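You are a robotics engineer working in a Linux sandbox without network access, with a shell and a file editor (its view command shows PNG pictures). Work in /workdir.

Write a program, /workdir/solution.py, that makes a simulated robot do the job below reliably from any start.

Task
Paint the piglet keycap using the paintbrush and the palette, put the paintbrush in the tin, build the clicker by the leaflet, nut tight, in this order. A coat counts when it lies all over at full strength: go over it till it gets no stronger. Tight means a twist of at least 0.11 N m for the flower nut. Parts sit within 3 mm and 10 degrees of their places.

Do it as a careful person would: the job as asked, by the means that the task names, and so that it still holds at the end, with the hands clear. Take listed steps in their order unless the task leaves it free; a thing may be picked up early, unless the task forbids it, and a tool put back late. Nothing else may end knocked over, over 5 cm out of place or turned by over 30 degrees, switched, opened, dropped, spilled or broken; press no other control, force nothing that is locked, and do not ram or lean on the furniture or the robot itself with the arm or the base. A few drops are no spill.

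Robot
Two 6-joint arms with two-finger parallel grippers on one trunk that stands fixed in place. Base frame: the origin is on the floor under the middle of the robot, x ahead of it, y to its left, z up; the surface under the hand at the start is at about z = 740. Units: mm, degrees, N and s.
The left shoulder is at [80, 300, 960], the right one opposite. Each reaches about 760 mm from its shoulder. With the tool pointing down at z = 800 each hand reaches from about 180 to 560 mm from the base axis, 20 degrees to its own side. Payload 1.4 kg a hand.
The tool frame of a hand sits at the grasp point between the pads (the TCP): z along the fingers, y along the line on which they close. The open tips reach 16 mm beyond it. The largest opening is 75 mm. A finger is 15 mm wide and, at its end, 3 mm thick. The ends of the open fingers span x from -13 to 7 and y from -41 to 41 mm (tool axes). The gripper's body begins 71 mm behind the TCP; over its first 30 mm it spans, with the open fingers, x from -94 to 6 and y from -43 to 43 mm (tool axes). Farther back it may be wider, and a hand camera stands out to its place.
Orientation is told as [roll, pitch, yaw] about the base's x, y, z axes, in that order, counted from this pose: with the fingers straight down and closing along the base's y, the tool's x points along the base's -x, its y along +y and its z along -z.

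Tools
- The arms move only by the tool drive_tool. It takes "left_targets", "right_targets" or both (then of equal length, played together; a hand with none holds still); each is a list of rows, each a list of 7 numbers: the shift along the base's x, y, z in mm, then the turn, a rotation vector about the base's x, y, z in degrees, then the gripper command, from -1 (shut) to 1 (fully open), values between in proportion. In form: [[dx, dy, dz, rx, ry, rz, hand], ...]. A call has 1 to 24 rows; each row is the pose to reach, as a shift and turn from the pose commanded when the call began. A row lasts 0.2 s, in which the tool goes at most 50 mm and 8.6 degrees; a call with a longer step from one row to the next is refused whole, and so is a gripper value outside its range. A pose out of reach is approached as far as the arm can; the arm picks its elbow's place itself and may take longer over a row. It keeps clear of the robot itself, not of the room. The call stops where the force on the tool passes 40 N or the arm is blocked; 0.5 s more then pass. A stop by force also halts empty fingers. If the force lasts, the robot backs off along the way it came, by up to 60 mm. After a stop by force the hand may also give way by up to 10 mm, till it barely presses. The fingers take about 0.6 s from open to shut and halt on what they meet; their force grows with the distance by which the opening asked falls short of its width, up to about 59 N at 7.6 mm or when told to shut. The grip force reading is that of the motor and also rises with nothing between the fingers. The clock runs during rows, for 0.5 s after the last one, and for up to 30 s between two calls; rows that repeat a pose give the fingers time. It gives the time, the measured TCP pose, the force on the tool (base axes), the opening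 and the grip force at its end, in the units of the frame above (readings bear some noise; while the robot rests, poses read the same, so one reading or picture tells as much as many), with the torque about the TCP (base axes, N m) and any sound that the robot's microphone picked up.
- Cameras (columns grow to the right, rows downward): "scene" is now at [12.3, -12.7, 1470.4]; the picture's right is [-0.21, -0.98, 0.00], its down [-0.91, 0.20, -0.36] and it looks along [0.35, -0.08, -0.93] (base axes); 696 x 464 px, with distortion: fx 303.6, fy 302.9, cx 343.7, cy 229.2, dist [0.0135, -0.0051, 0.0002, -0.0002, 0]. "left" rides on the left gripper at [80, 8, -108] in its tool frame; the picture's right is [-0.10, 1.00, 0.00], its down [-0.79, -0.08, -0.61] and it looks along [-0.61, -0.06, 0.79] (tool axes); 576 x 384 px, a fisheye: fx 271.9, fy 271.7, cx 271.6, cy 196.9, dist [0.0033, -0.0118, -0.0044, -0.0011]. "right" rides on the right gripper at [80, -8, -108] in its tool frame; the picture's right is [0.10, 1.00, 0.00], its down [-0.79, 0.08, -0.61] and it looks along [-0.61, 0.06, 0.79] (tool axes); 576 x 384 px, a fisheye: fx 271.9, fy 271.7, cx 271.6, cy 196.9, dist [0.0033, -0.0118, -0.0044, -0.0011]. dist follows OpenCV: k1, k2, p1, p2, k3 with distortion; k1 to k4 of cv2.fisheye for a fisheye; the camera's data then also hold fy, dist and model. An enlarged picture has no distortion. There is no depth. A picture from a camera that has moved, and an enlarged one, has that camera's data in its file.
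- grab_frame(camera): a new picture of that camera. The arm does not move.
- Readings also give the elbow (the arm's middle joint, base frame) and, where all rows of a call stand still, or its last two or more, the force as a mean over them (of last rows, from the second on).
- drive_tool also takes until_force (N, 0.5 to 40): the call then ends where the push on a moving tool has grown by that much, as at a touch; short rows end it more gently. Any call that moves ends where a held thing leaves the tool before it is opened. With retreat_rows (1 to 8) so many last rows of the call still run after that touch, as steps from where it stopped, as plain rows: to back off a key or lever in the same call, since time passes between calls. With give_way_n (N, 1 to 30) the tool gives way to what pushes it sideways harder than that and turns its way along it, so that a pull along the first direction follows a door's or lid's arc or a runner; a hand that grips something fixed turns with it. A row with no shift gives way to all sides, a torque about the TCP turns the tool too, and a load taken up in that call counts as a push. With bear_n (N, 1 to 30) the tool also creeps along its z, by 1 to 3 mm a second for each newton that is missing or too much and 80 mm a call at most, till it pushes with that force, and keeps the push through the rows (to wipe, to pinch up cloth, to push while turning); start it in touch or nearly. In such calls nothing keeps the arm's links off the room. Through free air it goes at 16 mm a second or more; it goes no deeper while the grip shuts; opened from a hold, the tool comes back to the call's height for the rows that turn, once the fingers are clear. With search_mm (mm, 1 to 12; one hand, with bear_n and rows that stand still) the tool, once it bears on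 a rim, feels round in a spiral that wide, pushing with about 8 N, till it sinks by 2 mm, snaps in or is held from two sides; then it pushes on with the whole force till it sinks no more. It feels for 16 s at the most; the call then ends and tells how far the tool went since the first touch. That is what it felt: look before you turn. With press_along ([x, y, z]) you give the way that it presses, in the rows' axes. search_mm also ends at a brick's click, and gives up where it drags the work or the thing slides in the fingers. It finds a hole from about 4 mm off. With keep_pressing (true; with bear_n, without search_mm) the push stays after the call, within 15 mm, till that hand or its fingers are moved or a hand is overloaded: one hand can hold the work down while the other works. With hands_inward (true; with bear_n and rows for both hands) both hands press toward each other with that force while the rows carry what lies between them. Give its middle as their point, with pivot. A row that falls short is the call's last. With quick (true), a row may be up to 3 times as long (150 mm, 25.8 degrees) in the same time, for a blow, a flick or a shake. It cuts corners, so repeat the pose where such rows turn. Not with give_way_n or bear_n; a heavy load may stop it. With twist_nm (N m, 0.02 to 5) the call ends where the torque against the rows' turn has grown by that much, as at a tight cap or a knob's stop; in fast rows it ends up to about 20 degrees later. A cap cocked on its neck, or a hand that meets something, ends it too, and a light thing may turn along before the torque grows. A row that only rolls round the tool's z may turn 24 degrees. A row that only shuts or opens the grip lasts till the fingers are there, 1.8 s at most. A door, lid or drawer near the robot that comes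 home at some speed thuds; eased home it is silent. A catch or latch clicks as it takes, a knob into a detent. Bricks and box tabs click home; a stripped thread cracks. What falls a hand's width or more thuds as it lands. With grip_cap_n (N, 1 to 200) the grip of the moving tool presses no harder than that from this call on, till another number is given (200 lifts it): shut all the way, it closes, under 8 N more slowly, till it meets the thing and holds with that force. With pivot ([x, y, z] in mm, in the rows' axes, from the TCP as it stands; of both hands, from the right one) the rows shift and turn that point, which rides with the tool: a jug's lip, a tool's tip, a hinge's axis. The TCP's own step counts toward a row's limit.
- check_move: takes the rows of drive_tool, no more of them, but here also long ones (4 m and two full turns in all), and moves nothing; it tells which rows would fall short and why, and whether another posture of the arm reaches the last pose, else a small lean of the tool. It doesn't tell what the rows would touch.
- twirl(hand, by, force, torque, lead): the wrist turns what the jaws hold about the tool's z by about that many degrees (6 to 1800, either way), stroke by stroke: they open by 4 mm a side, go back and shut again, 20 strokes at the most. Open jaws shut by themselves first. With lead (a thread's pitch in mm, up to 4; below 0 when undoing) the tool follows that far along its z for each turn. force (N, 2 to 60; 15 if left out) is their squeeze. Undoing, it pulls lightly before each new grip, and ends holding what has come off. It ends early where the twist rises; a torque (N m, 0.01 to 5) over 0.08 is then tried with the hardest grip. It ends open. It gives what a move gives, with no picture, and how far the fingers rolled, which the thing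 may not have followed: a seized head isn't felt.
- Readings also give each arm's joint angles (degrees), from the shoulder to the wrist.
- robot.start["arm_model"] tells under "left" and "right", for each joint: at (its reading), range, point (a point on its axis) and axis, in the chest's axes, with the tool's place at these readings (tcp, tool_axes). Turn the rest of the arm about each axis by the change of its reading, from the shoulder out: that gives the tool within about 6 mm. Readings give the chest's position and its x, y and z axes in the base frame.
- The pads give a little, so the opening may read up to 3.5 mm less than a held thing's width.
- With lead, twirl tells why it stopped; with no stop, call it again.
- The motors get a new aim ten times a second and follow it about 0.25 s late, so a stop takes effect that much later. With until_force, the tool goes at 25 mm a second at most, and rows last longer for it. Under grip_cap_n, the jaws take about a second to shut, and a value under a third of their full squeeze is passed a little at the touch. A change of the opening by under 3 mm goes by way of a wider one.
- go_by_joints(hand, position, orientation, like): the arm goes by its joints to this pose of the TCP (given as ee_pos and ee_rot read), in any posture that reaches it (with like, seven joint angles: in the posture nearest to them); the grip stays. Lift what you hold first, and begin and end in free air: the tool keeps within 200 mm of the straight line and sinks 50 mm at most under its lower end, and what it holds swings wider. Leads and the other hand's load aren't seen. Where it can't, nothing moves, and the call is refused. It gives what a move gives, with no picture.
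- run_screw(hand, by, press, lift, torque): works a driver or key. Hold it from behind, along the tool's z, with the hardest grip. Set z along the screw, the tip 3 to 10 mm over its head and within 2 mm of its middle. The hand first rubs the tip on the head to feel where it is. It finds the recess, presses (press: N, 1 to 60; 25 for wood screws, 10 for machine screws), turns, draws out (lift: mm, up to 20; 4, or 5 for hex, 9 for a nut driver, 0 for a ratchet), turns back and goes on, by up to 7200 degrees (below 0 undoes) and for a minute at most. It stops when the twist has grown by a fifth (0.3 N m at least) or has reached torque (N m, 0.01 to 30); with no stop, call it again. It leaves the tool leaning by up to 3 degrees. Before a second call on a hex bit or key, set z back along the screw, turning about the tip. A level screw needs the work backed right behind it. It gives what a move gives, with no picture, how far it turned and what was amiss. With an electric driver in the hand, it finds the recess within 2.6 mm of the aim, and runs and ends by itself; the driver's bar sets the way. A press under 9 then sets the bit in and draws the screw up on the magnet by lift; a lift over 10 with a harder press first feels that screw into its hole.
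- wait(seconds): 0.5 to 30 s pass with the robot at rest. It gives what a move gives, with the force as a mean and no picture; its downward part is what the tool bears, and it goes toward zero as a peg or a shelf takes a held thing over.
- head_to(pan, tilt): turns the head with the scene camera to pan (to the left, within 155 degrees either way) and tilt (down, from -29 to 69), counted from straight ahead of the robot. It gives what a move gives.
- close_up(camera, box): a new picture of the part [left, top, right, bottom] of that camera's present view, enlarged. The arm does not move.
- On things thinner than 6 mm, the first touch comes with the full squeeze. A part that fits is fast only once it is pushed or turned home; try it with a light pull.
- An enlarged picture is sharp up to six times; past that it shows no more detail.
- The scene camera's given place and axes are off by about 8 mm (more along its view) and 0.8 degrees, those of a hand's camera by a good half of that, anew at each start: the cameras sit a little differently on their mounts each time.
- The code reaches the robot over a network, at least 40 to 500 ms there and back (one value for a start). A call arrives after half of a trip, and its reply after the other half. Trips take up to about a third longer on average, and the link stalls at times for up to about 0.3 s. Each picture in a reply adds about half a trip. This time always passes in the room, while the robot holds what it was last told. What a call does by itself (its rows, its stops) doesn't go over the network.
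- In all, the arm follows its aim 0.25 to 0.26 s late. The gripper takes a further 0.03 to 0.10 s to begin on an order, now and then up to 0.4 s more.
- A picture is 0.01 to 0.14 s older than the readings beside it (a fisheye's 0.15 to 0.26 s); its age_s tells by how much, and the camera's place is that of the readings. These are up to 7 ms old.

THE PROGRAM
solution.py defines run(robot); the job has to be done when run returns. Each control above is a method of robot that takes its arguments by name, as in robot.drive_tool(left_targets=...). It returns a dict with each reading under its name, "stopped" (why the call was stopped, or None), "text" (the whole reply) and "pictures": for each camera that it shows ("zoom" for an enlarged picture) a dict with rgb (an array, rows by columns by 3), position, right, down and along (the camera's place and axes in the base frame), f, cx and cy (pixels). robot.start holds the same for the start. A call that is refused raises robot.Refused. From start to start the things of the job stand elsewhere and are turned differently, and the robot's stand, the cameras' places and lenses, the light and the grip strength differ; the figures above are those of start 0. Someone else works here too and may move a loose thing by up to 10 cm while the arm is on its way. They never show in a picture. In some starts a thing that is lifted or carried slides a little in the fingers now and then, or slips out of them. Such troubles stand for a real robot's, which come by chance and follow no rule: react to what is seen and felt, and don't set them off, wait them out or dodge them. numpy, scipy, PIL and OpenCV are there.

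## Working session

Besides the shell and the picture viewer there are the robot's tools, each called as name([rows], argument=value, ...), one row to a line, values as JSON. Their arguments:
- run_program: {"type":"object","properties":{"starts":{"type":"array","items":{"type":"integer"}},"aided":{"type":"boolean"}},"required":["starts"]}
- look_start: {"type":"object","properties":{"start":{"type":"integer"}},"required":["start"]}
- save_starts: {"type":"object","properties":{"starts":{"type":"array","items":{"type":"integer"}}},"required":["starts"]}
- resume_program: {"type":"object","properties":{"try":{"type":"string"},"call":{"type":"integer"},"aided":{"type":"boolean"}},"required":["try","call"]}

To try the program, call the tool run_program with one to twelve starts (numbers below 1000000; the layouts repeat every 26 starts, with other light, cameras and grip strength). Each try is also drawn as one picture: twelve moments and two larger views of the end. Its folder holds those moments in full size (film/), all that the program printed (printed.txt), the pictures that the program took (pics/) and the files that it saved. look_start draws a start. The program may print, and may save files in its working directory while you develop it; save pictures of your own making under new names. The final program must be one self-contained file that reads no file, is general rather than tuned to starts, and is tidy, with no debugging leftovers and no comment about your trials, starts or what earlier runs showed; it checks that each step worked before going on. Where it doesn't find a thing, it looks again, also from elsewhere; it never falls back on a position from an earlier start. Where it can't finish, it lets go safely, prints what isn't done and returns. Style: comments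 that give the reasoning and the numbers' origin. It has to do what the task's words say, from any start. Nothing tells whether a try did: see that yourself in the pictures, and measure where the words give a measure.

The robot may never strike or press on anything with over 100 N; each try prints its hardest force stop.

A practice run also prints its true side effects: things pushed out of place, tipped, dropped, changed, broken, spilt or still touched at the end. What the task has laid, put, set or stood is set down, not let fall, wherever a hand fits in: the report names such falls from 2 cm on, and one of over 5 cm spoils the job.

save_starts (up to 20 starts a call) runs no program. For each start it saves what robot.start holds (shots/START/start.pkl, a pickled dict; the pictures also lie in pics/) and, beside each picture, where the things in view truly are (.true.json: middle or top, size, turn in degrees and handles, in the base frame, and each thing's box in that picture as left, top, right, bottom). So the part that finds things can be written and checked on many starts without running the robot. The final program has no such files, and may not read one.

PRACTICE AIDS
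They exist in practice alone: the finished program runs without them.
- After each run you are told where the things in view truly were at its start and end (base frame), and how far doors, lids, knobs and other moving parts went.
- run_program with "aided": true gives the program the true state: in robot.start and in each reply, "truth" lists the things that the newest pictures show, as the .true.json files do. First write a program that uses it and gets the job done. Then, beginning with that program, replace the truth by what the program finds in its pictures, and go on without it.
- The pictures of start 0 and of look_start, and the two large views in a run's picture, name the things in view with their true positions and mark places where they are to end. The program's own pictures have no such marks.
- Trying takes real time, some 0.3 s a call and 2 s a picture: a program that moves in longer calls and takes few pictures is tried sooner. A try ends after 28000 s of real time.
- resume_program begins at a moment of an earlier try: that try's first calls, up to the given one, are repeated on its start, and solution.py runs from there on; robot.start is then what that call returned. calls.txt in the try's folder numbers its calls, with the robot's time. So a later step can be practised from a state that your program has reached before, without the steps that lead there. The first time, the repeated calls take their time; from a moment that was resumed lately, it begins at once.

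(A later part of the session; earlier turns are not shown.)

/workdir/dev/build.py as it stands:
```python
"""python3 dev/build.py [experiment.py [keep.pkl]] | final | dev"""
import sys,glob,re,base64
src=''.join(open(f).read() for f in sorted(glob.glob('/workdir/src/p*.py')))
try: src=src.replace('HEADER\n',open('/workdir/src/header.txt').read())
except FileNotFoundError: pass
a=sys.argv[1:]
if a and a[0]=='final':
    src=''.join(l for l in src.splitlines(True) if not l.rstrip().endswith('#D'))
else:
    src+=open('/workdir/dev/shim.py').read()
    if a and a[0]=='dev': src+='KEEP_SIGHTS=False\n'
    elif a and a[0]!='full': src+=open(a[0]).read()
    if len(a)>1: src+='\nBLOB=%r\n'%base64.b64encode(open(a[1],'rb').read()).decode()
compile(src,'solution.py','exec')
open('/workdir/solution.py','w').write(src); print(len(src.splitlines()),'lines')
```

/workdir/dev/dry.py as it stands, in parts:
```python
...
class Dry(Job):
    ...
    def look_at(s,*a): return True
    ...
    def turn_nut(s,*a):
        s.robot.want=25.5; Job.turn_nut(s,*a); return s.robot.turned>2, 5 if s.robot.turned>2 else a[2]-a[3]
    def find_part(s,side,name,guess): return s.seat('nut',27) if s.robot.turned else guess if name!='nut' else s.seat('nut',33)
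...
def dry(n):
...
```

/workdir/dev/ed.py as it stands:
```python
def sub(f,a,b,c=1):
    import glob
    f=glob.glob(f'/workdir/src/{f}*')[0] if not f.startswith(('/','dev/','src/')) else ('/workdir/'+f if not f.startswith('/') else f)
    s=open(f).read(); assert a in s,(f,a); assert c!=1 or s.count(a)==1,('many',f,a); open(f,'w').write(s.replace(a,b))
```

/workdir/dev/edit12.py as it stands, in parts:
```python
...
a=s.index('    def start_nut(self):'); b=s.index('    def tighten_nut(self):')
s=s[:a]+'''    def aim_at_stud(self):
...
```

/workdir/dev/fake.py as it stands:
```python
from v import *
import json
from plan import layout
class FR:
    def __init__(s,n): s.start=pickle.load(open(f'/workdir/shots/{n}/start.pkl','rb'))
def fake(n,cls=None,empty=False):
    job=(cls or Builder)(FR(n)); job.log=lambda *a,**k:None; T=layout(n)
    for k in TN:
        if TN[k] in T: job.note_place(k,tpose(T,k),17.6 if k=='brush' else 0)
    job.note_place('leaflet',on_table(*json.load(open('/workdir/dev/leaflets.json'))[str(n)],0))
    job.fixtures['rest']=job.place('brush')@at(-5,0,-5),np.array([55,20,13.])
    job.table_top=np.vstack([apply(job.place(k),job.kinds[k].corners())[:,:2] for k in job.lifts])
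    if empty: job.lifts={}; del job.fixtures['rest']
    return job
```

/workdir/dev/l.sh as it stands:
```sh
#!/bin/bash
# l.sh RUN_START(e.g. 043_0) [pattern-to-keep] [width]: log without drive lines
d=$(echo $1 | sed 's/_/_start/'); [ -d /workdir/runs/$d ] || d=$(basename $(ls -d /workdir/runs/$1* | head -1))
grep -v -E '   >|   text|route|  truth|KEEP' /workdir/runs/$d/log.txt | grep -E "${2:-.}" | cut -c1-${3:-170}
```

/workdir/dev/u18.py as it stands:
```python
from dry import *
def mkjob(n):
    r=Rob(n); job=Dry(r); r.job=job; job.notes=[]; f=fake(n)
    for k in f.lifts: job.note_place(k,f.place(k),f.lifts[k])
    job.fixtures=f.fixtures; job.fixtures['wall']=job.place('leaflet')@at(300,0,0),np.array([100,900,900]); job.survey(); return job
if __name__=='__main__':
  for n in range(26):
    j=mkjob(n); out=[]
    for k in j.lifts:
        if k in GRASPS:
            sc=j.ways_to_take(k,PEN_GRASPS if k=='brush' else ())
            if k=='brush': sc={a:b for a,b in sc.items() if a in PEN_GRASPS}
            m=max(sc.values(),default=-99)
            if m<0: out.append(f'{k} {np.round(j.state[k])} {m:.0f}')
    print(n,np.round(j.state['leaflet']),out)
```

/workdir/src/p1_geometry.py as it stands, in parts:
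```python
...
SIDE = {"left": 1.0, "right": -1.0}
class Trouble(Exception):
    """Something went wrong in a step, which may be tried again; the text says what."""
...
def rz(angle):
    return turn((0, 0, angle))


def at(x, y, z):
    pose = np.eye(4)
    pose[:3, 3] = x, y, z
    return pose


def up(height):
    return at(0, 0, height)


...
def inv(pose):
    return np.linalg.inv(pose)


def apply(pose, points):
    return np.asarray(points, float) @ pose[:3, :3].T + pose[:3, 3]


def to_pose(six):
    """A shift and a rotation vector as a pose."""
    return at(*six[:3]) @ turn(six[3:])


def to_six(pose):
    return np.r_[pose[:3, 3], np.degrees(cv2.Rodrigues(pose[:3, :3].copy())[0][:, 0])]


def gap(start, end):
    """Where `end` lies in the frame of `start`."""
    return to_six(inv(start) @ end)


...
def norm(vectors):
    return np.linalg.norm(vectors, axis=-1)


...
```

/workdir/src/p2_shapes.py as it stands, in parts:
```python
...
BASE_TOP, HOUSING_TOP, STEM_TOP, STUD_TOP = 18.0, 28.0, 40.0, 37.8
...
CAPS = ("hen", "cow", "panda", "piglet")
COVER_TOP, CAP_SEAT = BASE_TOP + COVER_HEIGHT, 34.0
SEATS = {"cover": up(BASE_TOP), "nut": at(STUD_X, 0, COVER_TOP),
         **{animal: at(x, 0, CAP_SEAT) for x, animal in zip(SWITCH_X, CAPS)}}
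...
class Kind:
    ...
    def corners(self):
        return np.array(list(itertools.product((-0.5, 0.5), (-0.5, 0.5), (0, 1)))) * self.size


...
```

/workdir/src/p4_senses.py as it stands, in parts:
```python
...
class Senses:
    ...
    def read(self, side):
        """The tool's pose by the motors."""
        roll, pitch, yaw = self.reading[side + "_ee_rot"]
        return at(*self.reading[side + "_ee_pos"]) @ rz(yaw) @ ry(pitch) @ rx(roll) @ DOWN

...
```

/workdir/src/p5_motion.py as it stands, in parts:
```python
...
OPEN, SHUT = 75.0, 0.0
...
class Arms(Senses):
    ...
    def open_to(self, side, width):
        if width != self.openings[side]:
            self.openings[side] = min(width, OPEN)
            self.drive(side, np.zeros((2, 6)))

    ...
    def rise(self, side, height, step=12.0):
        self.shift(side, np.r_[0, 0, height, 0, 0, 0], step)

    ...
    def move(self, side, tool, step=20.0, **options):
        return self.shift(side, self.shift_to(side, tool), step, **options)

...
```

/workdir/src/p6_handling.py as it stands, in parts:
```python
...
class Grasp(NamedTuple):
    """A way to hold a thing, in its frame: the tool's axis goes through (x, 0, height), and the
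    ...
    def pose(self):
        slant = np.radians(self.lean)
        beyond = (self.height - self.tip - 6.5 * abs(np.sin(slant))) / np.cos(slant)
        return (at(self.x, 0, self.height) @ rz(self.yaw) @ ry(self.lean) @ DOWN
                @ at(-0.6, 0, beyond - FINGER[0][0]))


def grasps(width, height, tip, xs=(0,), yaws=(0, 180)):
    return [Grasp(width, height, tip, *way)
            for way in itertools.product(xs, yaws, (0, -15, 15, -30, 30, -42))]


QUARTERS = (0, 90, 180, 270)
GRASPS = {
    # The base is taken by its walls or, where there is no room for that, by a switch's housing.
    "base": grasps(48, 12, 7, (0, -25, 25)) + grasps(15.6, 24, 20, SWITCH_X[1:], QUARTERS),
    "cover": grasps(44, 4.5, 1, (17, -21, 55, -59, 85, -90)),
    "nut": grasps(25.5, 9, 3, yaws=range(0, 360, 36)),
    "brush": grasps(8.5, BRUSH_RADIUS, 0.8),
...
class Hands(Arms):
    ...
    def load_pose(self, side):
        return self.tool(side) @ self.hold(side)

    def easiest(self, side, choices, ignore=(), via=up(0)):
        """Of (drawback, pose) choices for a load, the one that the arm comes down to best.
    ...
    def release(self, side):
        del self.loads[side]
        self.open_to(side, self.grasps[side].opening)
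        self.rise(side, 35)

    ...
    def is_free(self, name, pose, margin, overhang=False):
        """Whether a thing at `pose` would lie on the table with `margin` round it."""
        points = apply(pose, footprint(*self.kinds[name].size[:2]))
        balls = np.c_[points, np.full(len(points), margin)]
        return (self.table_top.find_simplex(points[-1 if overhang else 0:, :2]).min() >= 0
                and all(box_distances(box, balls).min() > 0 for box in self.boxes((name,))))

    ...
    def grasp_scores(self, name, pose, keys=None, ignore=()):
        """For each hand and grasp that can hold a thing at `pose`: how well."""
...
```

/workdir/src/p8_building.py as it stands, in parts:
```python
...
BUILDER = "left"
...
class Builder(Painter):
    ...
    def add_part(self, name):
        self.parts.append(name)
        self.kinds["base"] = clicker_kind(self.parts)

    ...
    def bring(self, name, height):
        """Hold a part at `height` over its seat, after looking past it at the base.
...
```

View /workdir/view/a.png

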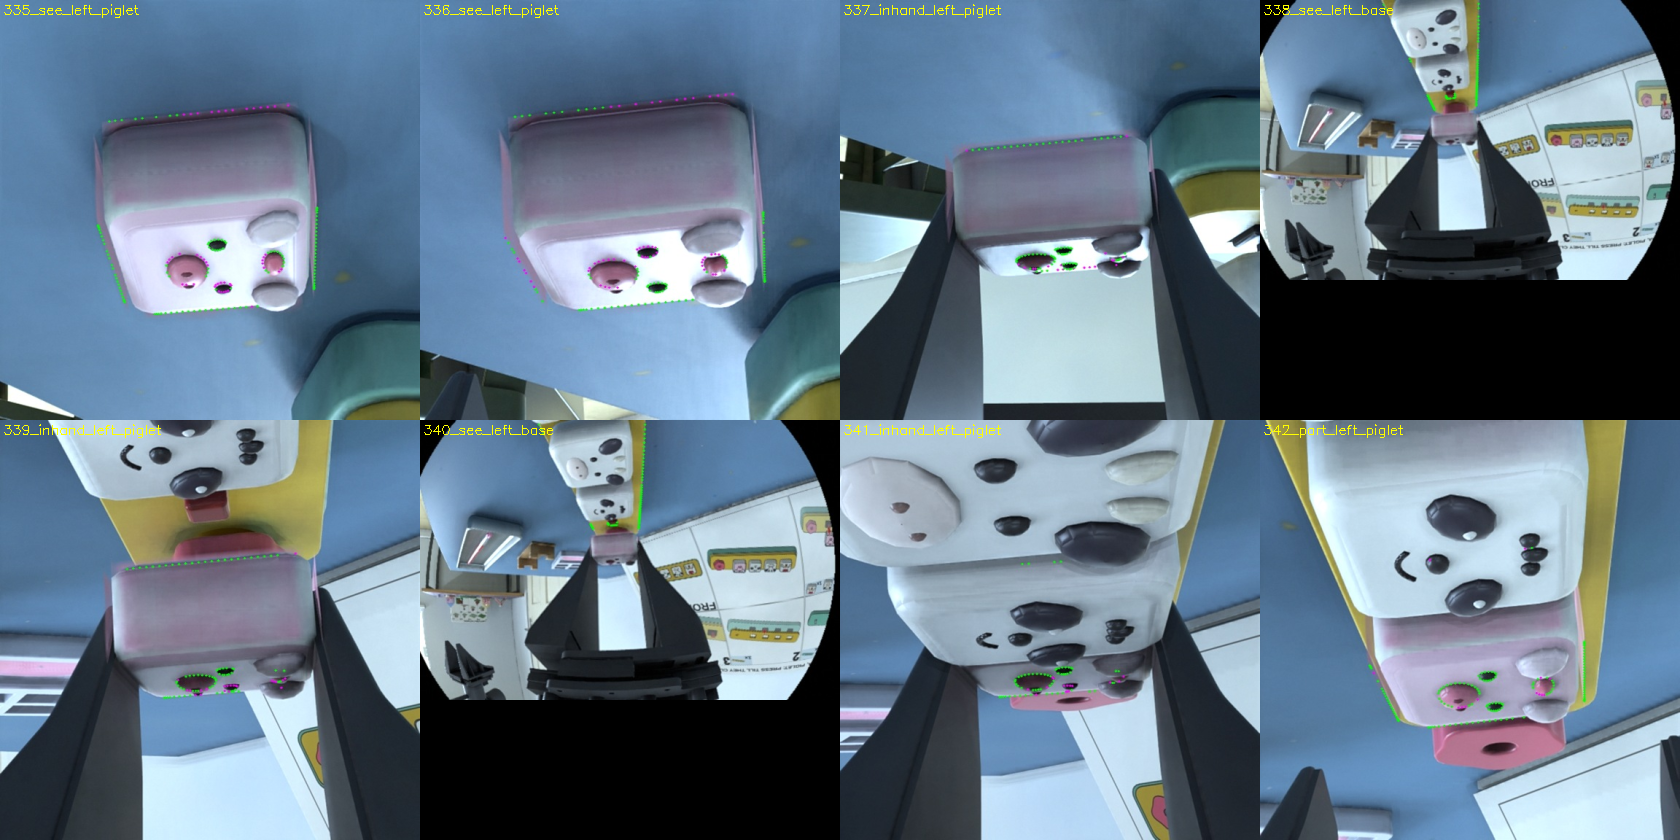

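```bash
cd /workdir/dev; grep -h '\] site' ../runs/053*/log.txt; cat > u28.py <<'E'
from dry import *
import dry as D
class Dry2(Dry):
    def leave(s,name,h): s.notes.append(f'{name[:3]}{s.grasps["left"].lean:.0f}'); Dry.leave(s,name,h)
    def log(s,*a,**k):
        if a[0]=='relay' and a[1]!='piglet': s.notes.append(f'R-{a[1][:3]}')
        if a[0]=='site': s.notes.append(f'site {a[1]:.0f}>{a[2]:.0f} {None if a[3] is None else a[3][[0,1,5]].round()}')
D.Dry=Dry2
if __name__=='__main__':
    from multiprocessing import Pool
    def one(n): D.dry(n)
    with Pool(2) as p: p.map(one,[int(a) for a in sys.argv[1:]] or range(26),1)
E
OMP_NUM_THREADS=1 python3 u28.py | sed 's/ | / /g' | cut -c1-220
```

```text
[369 757] site 0.00 8.52 [400.  40. 740.   0.   0. -90.] 
[428 747] site -inf 8.75 [360.  40. 740.   0.   0. 105.] 
[427 764] site -inf 4.48 [ 420. -120.  740.    0.    0.  -45.] 
[437 797] site 0.00 8.75 [380.  20. 740.   0.   0.  60.] 
[439 770] site -inf 7.23 [ 340. -100.  740.    0.    0.  -90.] 
1 OK 334 3102 9s site -inf>9 [300. -20. 120.] cov0 nut0 hen-15 R-cow cow-15 R-pan pan-15 pig0
0 OK 306 2862 10s site -inf>9 [340. 100.  60.] cov0 nut0 hen0 cow0 R-pan pan0 pig0
2 OK 342 3112 8s site 6>8 [400.  20.  90.] R-cov cov0 nut0 R-hen hen-15 R-cow cow-15 pan0 pig0
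3 OK 332 3050 15s site -inf>7 [420. -80. -45.] cov-15 nut-42 hen-15 R-cow cow-30 pan-30 pig-30
4 OK 311 2953 12s site 4>9 [360.  80. 105.] R-cov cov0 nut0 hen0 cow0 R-pan pan0 pig0
5 OK 307 2902 7s site -inf>9 [380.  20.  60.] cov0 nut0 hen0 R-cow cow0 pan0 pig0
7 OK 314 2908 7s site 8>9 [400.  20.  60.] cov-15 nut0 R-hen hen0 cow-15 R-pan pan-15 pig0
8 OK 314 2930 5s site 8>8 None R-cov cov-15 nut0 R-hen hen-30 cow-30 R-pan pan-15 pig-15
9 OK 297 2729 5s site 9>9 None cov-15 nut-30 hen0 R-cow cow-15 R-pan pan-15 pig-30
6 OK 338 3092 27s site -inf>7 [ 340. -100.  -90.] R-cov cov0 nut-30 hen-30 R-cow cow-15 pan-15 pig-30
10 OK 331 3088 13s site -inf>8 [280.   0. 120.] R-cov cov0 nut0 R-hen hen-15 cow-15 R-pan pan0 pig0
11 OK 293 2769 10s site -inf>9 [380.  20.  45.] cov0 nut0 hen0 cow-15 pan0 pig-30
12 OK 299 2822 9s site -inf>9 [400.  20. -75.] cov0 nut0 hen0 cow-15 pan0 pig0
13 OK 310 2853 7s site -inf>9 [400.  60. -75.] cov0 nut0 hen0 TROUBLE click the cow on: the cow is out of reach R-cow cow0 pan0 pig-15
14 OK 290 2703 9s site -inf>9 [360.  60. -60.] cov0 nut0 hen0 cow0 pan0 pig0
15 OK 301 2887 10s site -inf>8 [420.  60.  60.] cov0 nut0 hen0 cow-15 pan0 pig-30
16 OK 294 2772 7s site 13>13 None cov0 nut0 R-hen hen0 cow-15 pan0 pig0
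17 OK 291 2809 15s site 4>9 [380.  40.  45.] cov-15 nut0 hen0 cow-30 pan-30 pig0
18 OK 317 2932 11s site 13>13 None cov0 nut0 R-hen hen0 R-cow cow-15 R-pan pan0 pig0
19 OK 291 2717 8s site 10>10 None R-cov cov0 nut-30 hen0 cow-15 pan-15 pig-30
20 OK 299 2800 7s site -inf>9 [320.  80.  75.] cov-15 nut0 R-hen hen-30 R-cow cow0 pan0 pig0
21 OK 294 2802 7s site -inf>9 [360.  80.  75.] cov0 nut0 hen0 cow0 pan0 pig0
22 OK 312 2992 17s site 2>9 [380.  20.  60.] cov0 nut0 hen0 R-cow cow0 pan0 pig0
23 OK 345 3189 27s site -inf>7 [360. -80. -90.] cov-15 nut-30 R-hen hen-15 cow-15 R-pan pan-30 pig-30
24 OK 309 2943 17s site 4>9 [400.  20.  60.] cov-42 nut0 hen0 R-cow cow0 pan0 pig0
25 OK 308 2898 17s site -inf>9 [320.  20.  60.] cov0 nut0 R-hen hen0 cow0 pan-30 pig0
```

```bash
cd /workdir; for f in runs/043*/log.txt runs/053*/log.txt; do grep -h 'part left cover' $f | cut -c1-100; grep -h -m1 'part left nut' $f | cut -c1-100; grep -h 'height \[' $f | head -1 | cut -c1-90; grep -hE 'part (left|right) nut' $f | awk '{print $6}' | sort -n | head -3 | tr '\n' ' '; echo; done; dev/l.sh 053_3 'stroke|nut plan' 100 | tail -8;  dev/l.sh 053_13 'stroke|nut plan|rake|reach' 140 | tail -12
```

```text
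[375 796] part left cover 0.72 239 [-1.87  0.11  0.38  0.02  0.28 -0.14] #144
[439 882] part left nut 0.94 98 [ -0.1    0.29   0.26   0.1   -0.58 -24.04] #164
[372 793] height [-0.54 -0.46 17.54 -0.57  0.14 -0.25] 
0.77 0.79 0.80 

[428 927] part left cover 0.83 266 [-0.73  0.44  1.96  0.04  0.14 -0.02] #163
[460 970] part left nut 0.89 93 [ 0.26  0.18  1.15  0.27 -0.04 27.01] #175
[425 924] height [-0.77  0.01 19.05  0.05  0.26  0.14] 
0.74 0.76 0.80 



[416 848] part left cover 0.72 239 [-0.05  0.26  1.3   0.04  0.25 -0.1 ] #183
[443 900] part left nut 0.88 92 [ 0.16  0.72 -0.7  -0.67  0.24 54.25] #192
[413 844] height [ 0.97  0.16 19.57  0.39  0.14 -0.29] 
0.57 0.62 0.62 
[486 848] part left cover 0.71 234 [ 1.69  1.41  1.    0.14 -0.24 -0.05] #218
[511 879] part left nut 0.88 92 [ 0.64  0.51  1.05  1.34 -0.6  39.16] #229
[483 845] height [ 0.97  1.16 18.61 -0.12 -0.21 -0.1 ] 
0.74 0.76 0.78 
[486 871] part left cover 0.78 246 [-1.21 -0.    0.69 -0.14  0.2  -0.14] #209
[542 970] part left nut 0.85 88 [-1.24 -0.03 -0.62 -0.25 -0.01 30.83] #222
[471 850] height [ 3.86 -0.8  34.59  0.05 -2.02 -0.17] 
0.77 0.78 0.79 
[487 892] part left cover 0.81 263 [-1.59  0.66  1.26  0.1   0.26 -0.16] #219
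[518 941] part left nut 0.88 91 [-0.62  1.29 -1.23  0.98  0.12 75.86] #231
[484 889] height [-0.41  0.43 18.77  0.75  0.14 -0.04] 
0.76 0.76 0.77 
[505 910] part left cover 0.69 191 [-0.53  1.12  2.07  0.2   0.28  0.08] #213
[552 985] part left nut 0.95 99 [-0.1   0.49 -0.6  -0.65 -0.34 60.32] #226
[502 907] height [ 0.34  0.12 19.46 -0.11 -0.11 -0.06] 
0.74 0.78 0.79 
[602 1103] stroke 7 2.68 False 159.23 
[608 1117] stroke 8 1.89 False 159.03 
[614 1131] stroke 9 1.86 False 159.22 
[620 1145] stroke 10 1.93 False 159.23 
[629 1173] stroke 11 1.38 False 159.02 
[638 1202] stroke 12 1.01 False 159.52 
[646 1230] stroke 13 0.20 True 134.28 
[652 1240] stroke 14 -0.08 True 1.34 
[481 991] stroke 3 4.08 False 159.28 
[487 1007] stroke 4 3.25 False 159.31 
[493 1022] stroke 5 3.06 False 159.00 
[502 1052] stroke 6 1.21 False 158.91 
[508 1068] stroke 7 2.47 False 158.82 
[514 1083] stroke 8 1.65 False 159.42 
[523 1113] stroke 9 1.42 False 158.89 
[532 1143] stroke 10 0.44 False 158.61 
[541 1174] stroke 11 0.42 False 159.10 
[550 1204] stroke 12 0.07 False 159.00 
[558 1234] stroke 13 0.02 True 131.91 
[564 1246] stroke 14 -0.46 True 0.62 
```

```bash
cd /workdir/dev; cat > edit14.py <<'E'
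from ed import sub
sub('p5','''# the wrist about the roll axis, then the camera and its stalk.''','''# the wrist about the roll axis, then the camera, its stalk and its line of sight.''')
sub('p5','''    + [(-44, 0, -118, 36), (-44, 0, -170, 42), (80, 0, -108, 24), (35, 0, -112, 14)])''',
'''    + [(-44, 0, -118, 36), (-44, 0, -170, 42), (80, 0, -108, 24), (35, 0, -112, 14),
       (56, 0, -71, 0)])''')
sub('p6','''        """Ways to draw a thing nearer with the fingertips behind it: a score, the hand, its
        opening, and the tool's first pose and the pull in the thing's frame."""
        kind, place = self.kinds[name], self.place(name)
        for side, yaw, lean, way in itertools.product(
                sorted(SIDE.keys() - self.loads), QUARTERS if kind.size[0] > 100 else
                range(0, 360, 30), (-15, -30, -42, -50), (80, 50)):
            length, width, height = np.ptp(apply(rz(-yaw), kind.corners()), axis=0)
            opening = min(width / 3, 60)
            behind = length / 2 + 9 + min(height, BASE_TOP) * np.tan(np.radians(-lean))
            start = rz(yaw) @ Grasp(0, 2, 2, behind, 0, lean).pose()
            pull = rz(yaw) @ at(-way, 0, 0) @ rz(-yaw)
            ease = self.room(side, opening, (name,), alone=True).ease(
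                place @ start, up(45) @ place @ start, place @ pull @ start)
            if ease > 0 and self.is_free(name, place @ pull, 3, overhang=True):
                after = max(self.grasp_scores(name, place @ pull).values(), default=-20)
                yield min(ease, 10) + lean / 10 + after, side, opening, start, pull
''','''        """Ways to slide a thing over the table: a score, the hand, its opening, and the tool's
        first pose and the pull in the thing's frame.

        A small thing is pinched across whatever corners, a long one drawn from behind.
        """
        kind, place = self.kinds[name], self.place(name)
        for side, yaw, lean in itertools.product(
                sorted(SIDE.keys() - self.loads), QUARTERS if kind.is_long else range(0, 360, 15),
                (-15, -30, -42, -50) if kind.is_long else (42, 30, 0, -30, -42, -50)):
            length, width, height = np.ptp(apply(rz(-yaw), kind.corners()), axis=0)
            behind = length / 2 + 9 + min(height, BASE_TOP) * np.tan(np.radians(-lean))
            opening, x = (min(width / 3, 60), behind) if kind.is_long else (width + 12, 0)
            start = rz(yaw) @ Grasp(0, 5, 2, x, 0, lean).pose()
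            room = self.room(side, opening, (name,), alone=True)
            ease = room.ease(place @ start, up(45) @ place @ start)
            for way, bearing in itertools.product((80, 50), (180,) if kind.is_long else
                                                  range(0, 360, 45)) if ease > 0 else ():
                pull = at(*apply(rz(yaw + bearing), (way, 0, 0)))
                if room.ease(place @ pull @ start) > 0 and all(
                        self.is_free(name, place @ at(*(share * pull[:3, 3])), margin, share < 1)
                        for share, margin in ((0.5, 0), (1, 3))):
                    after = max(self.grasp_scores(name, place @ pull).values(), default=-20)
                    yield min(ease, 10) - abs(lean) / 10 + after, side, opening, start, pull
''')
E
grep -n "size\[0\] > 100\|size.max() > 100\|size\[1\] > 9000" ../src/*.py
```

```text
../src/p3_vision.py:84:    step, band = (3.0, 15.0) if kind.size[0] * kind.size[1] > 9000 else (2.0, 10.0)
../src/p3_vision.py:243:    reach = 8 if kinds[name].size.max() > 100 else 5
../src/p4_senses.py:240:                       and self.kinds[other].size.max() > 100 and missing != ["brush"]):
../src/p6_handling.py:349:                sorted(SIDE.keys() - self.loads), QUARTERS if kind.size[0] > 100 else
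```

```bash
cd /workdir/dev; python3 - <<'E'
s=open('edit14.py').read()
a=s.index("                if room.ease(place @ pull @ start) > 0 and all("); b=s.index("                    after = max(self.grasp_scores(name, place @ pull)",a)
s=s[:a]+"""                if (room.ease(place @ to_pose(to_six(pull) / 2) @ start, place @ pull @ start) > 0
                        and self.is_free(name, place @ pull, 3, overhang=True)):
"""+s[b:]
s+='''
sub('p2',"""        self.others, self.period, self.lifts = others, period, lifts
""","""        self.others, self.period, self.lifts = others, period, lifts
        self.is_long = max(size) > 100
""")
sub('p3',"kinds[name].size.max() > 100","kinds[name].is_long")
sub('p4',"self.kinds[other].size.max() > 100","self.kinds[other].is_long")
sub('p6',"""        self.move(side, self.place(name) @ pull @ start, 5.0)
""","""        if not self.kinds[name].is_long:
            self.open_to(side, SHUT)
        self.move(side, self.place(name) @ pull @ start, 5.0)
        self.open_to(side, opening)
""")
sub('p8',"""        keys = [(BUILDER, grasp) for grasp in GRASPS[name]
                if name not in CAPS or (grasp.yaw % 180 == 0 and grasp.lean <= 0)]
        scores = self.grasp_scores(name, base @ SEATS[name], keys, ("base",))
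""","""        # The more the hand leans, the worse its camera judges distances along the base, and
        # beyond 30 degrees it comes down on the switches.
        keys = [(BUILDER, grasp) for grasp in GRASPS[name] if name == "nut" or grasp.lean >= -30
                and (name == "cover" or grasp.yaw % 180 == 0 and grasp.lean <= 0)]
        scores = {key: score - (key[1].lean / 14) ** 2 for key, score
                  in self.grasp_scores(name, base @ SEATS[name], keys, ("base",)).items()}
""")
sub('p8',"""        self.release(BUILDER)
        pose = self.find_part(BUILDER, name, self.seat(name, height))
        if pose is None or norm(gap(self.seat(name, height), pose)[:3]) > 5:
            self.lost.add(name)
            raise Trouble(f"the {name} has not stayed on its seat")
        self.add_part(name)
""","""        self.release(BUILDER)
        for _ in range(3):
            pose = self.find_part(BUILDER, name, self.seat(name, height))
            if pose is not None and norm(gap(self.seat(name, height), pose)[:3]) < 5:
                return self.add_part(name)
            self.rise(BUILDER, 20)
            self.look_at(BUILDER, "base")
        self.lost.add(name)
        raise Trouble(f"the {name} has not stayed on its seat")
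""")
sub('p8',"""        for aside in [up(0)] + [at(*apply(rz(angle), (1.1, 0, 0))) for angle in range(0, 360, 72)]:
            high = sent[2, 3] - tool(0)[2, 3]
""","""        drift = np.zeros(3)     # how far the soft arm comes down beside its aim
        for spot in [np.zeros(3)] + [apply(rz(angle), (1.1, 0, 0)) for angle in range(0, 360, 72)]:
            high, aside = sent[2, 3] - tool(0)[2, 3], at(*(spot - drift))
""")
sub('p8',"""            sent = aside @ tool(STUD_TOP + 14)
""","""            drift[:2] += 0.5 * (self.load_pose(BUILDER) - self.seat("nut", 0))[:2, 3] - spot[:2] / 2
            sent = aside @ tool(STUD_TOP + 14)
""")
sub('p8',"""        self.nut_start = None   # the nut's height before it was first turned
""","""        self.nut_start = None   # the nut's height before it was first turned
        self.nut_turns = 0.0
""")
sub('p8',"""            stopped, turned = self.turn_nut(side, nut, first, last, 8 if left > 1.6 else 2)
""","""            pace = 8 if left > 1.6 and self.nut_turns < 5 else 2
            stopped, turned = self.turn_nut(side, nut, first, last, pace)
            self.nut_turns += turned / 360
""")
sub('p8',"""        for beyond in (16, 26):     # the arm gives way by about 2 mm for each newton
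            tool = self.bring(name, hover)
            down = np.linspace(hover, CAP_SEAT - beyond, 16)
""","""        # The socket takes the stem from 2 mm off. A miss is mostly mended by a fresh look; if
        # not, the cap's distance from the camera is misjudged, which is along the base.
        for count, (x, y) in enumerate([(0, 0), (0, 0), (-3, 0), (3, 0), (0, 2.5), (0, -2.5),
                                        (-6, 0), (6, 0)]):
            tool = self.bring(name, hover, at(x, y, 0))
            # The arm gives way by about 2 mm for each newton.
            down = np.linspace(hover, CAP_SEAT - (24 if count else 16), 16)
""")
sub('p8',"""                return self.leave(name, CAP_SEAT)
""","""                self.release(BUILDER)
                return self.add_part(name)
""")
sub('p8',"""    def bring(self, name, height):
        \\"\\"\\"Hold a part at `height` over its seat, after looking past it at the base.
""","""    def bring(self, name, height, offset=up(0)):
        \\"\\"\\"Hold a part at `height` and `offset` from its seat, after looking past it at the base.
""")
sub('p8',"""at(0, aside, 0) @ spin)""","""at(0, aside, 0) @ offset)""")
sub('p8',"""        spin = np.eye(4)
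        if name == "nut":
            seat = self.seat(name, height)
            spin = inv(seat) @ self.easiest(""","""        if name == "nut":
            seat = self.seat(name, height)
            offset = inv(seat) @ self.easiest(""")
'''
open('edit14.py','w').write(s)
E
PYTHONPATH=. python3 edit14.py; sed -i 's/    def leave(s,name,h): s.notes.append(f.{name\[:3\]}{s.grasps\["left"\].lean:.0f}.); Dry.leave(s,name,h)/    def add_part(s,name): s.notes.append(f"{name[:3]}{s.grasps[BUILDER].lean:.0f}"); Dry.add_part(s,name)/' u28.py; OMP_NUM_THREADS=1 python3 u28.py | sed 's/ | / /g' | cut -c1-220;  time OMP_NUM_THREADS=1 python3 u26.py
```

```text
0 OK 306 2862 9s site -inf>9 [340. 100.  60.] cov0 nut0 hen0 cow0 R-pan pan0 pig0
1 OK 334 3102 10s site -inf>8 [300. -20. 120.] cov0 nut0 hen-15 R-cow cow-15 R-pan pan0 pig0
2 OK 320 2951 5s site 6>8 [400.  20. -75.] cov0 nut0 hen0 R-cow cow0 pan0 pig-15
3 OK 322 2887 12s site -inf>4 [ 380.  -60. -105.] cov0 nut-30 hen-15 R-cow cow0 pan-15 pig-15
4 OK 311 2953 9s site 4>9 [360.  80. 105.] R-cov cov0 nut0 hen0 cow0 R-pan pan0 pig0
5 OK 307 2902 7s site -inf>9 [380.  20.  60.] cov0 nut0 hen0 R-cow cow0 pan0 pig0
7 OK 331 3021 8s site 2>9 [400.  20.  60.] cov-15 nut0 R-hen hen0 cow-15 R-pan pan0 pig0
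8 OK 316 2922 6s site 2>8 [360.  80.  90.] cov0 nut0 R-hen hen0 cow-15 R-pan pan0 pig0
9 OK 311 2853 7s site 5>9 [400.  60. -75.] cov-15 nut0 R-hen hen0 cow0 R-pan pan0 pig-15
10 OK 331 3090 10s site -inf>8 [280.   0. 120.] R-cov cov0 nut0 R-hen hen0 R-cow cow-15 R-pan pan0 pig0
6 OK 342 3138 37s site -inf>5 [ 380.  -60. -105.] R-cov cov0 nut-30 R-hen hen-30 R-cow cow0 pan-15 pig-15
11 OK 311 2930 9s site -inf>9 [380.  20.  45.] cov0 nut0 hen0 cow-15 pan0 pig0
12 OK 299 2822 7s site -inf>8 [400.  20. -75.] cov0 nut0 hen0 cow-15 pan0 pig0
14 OK 290 2703 7s site -inf>9 [360.  60. -60.] cov0 nut0 hen0 cow0 pan0 pig0
13 OK 319 2885 10s site -inf>9 [400.  60. -75.] cov0 nut0 hen0 R-cow cow0 pan0 pig-15
16 OK 294 2772 5s site 13>13 None cov0 nut0 R-hen hen0 cow-15 pan0 pig0
15 OK 314 3001 10s site -inf>8 [420.  60.  60.] cov0 nut0 hen0 cow-15 pan0 pig0
17 OK 291 2810 11s site 3>9 [380.  40.  45.] cov-15 nut0 hen0 cow-30 pan-15 pig0
18 OK 316 2924 12s site 13>13 None cov0 nut0 R-hen hen0 R-cow cow0 R-pan pan0 pig0
19 OK 294 2747 7s site 5>9 [ 420.   60. -105.] cov0 nut0 hen0 cow0 pan0 pig-30
20 OK 311 2881 7s site -inf>9 [320.  80.  75.] cov0 nut0 R-hen hen0 R-cow cow0 pan0 pig0
21 OK 294 2802 7s site -inf>9 [360.  80.  75.] cov0 nut0 hen0 cow0 pan0 pig0
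22 OK 312 2992 18s site 2>9 [380.  20.  60.] cov0 nut0 hen0 R-cow cow0 pan0 pig0
24 OK 319 2999 22s site -inf>9 [400.  20.  60.] R-cov cov0 nut0 hen0 R-cow cow0 pan0 pig0
23 OK 329 3039 40s site -inf>4 [ 360.  -80. -105.] cov0 nut-30 R-hen hen0 cow-15 R-pan pan-15 pig-15
25 OK 319 2963 15s site -inf>9 [320.  20.  60.] cov0 nut0 R-hen hen0 cow0 R-pan pan0 pig0
810 moves; raked 11 bad 3
0 nut [176. 225.  68.] near panda 12
0 piglet [168. 167. -36.] near panda 12
4 hen [161. 354. -49.] near nut 119
real	0m21.933s
user	0m41.580s
sys	0m0.324s
```

```bash
cd /workdir; python3 dev/build.py full
```

```text
2358 lines
```

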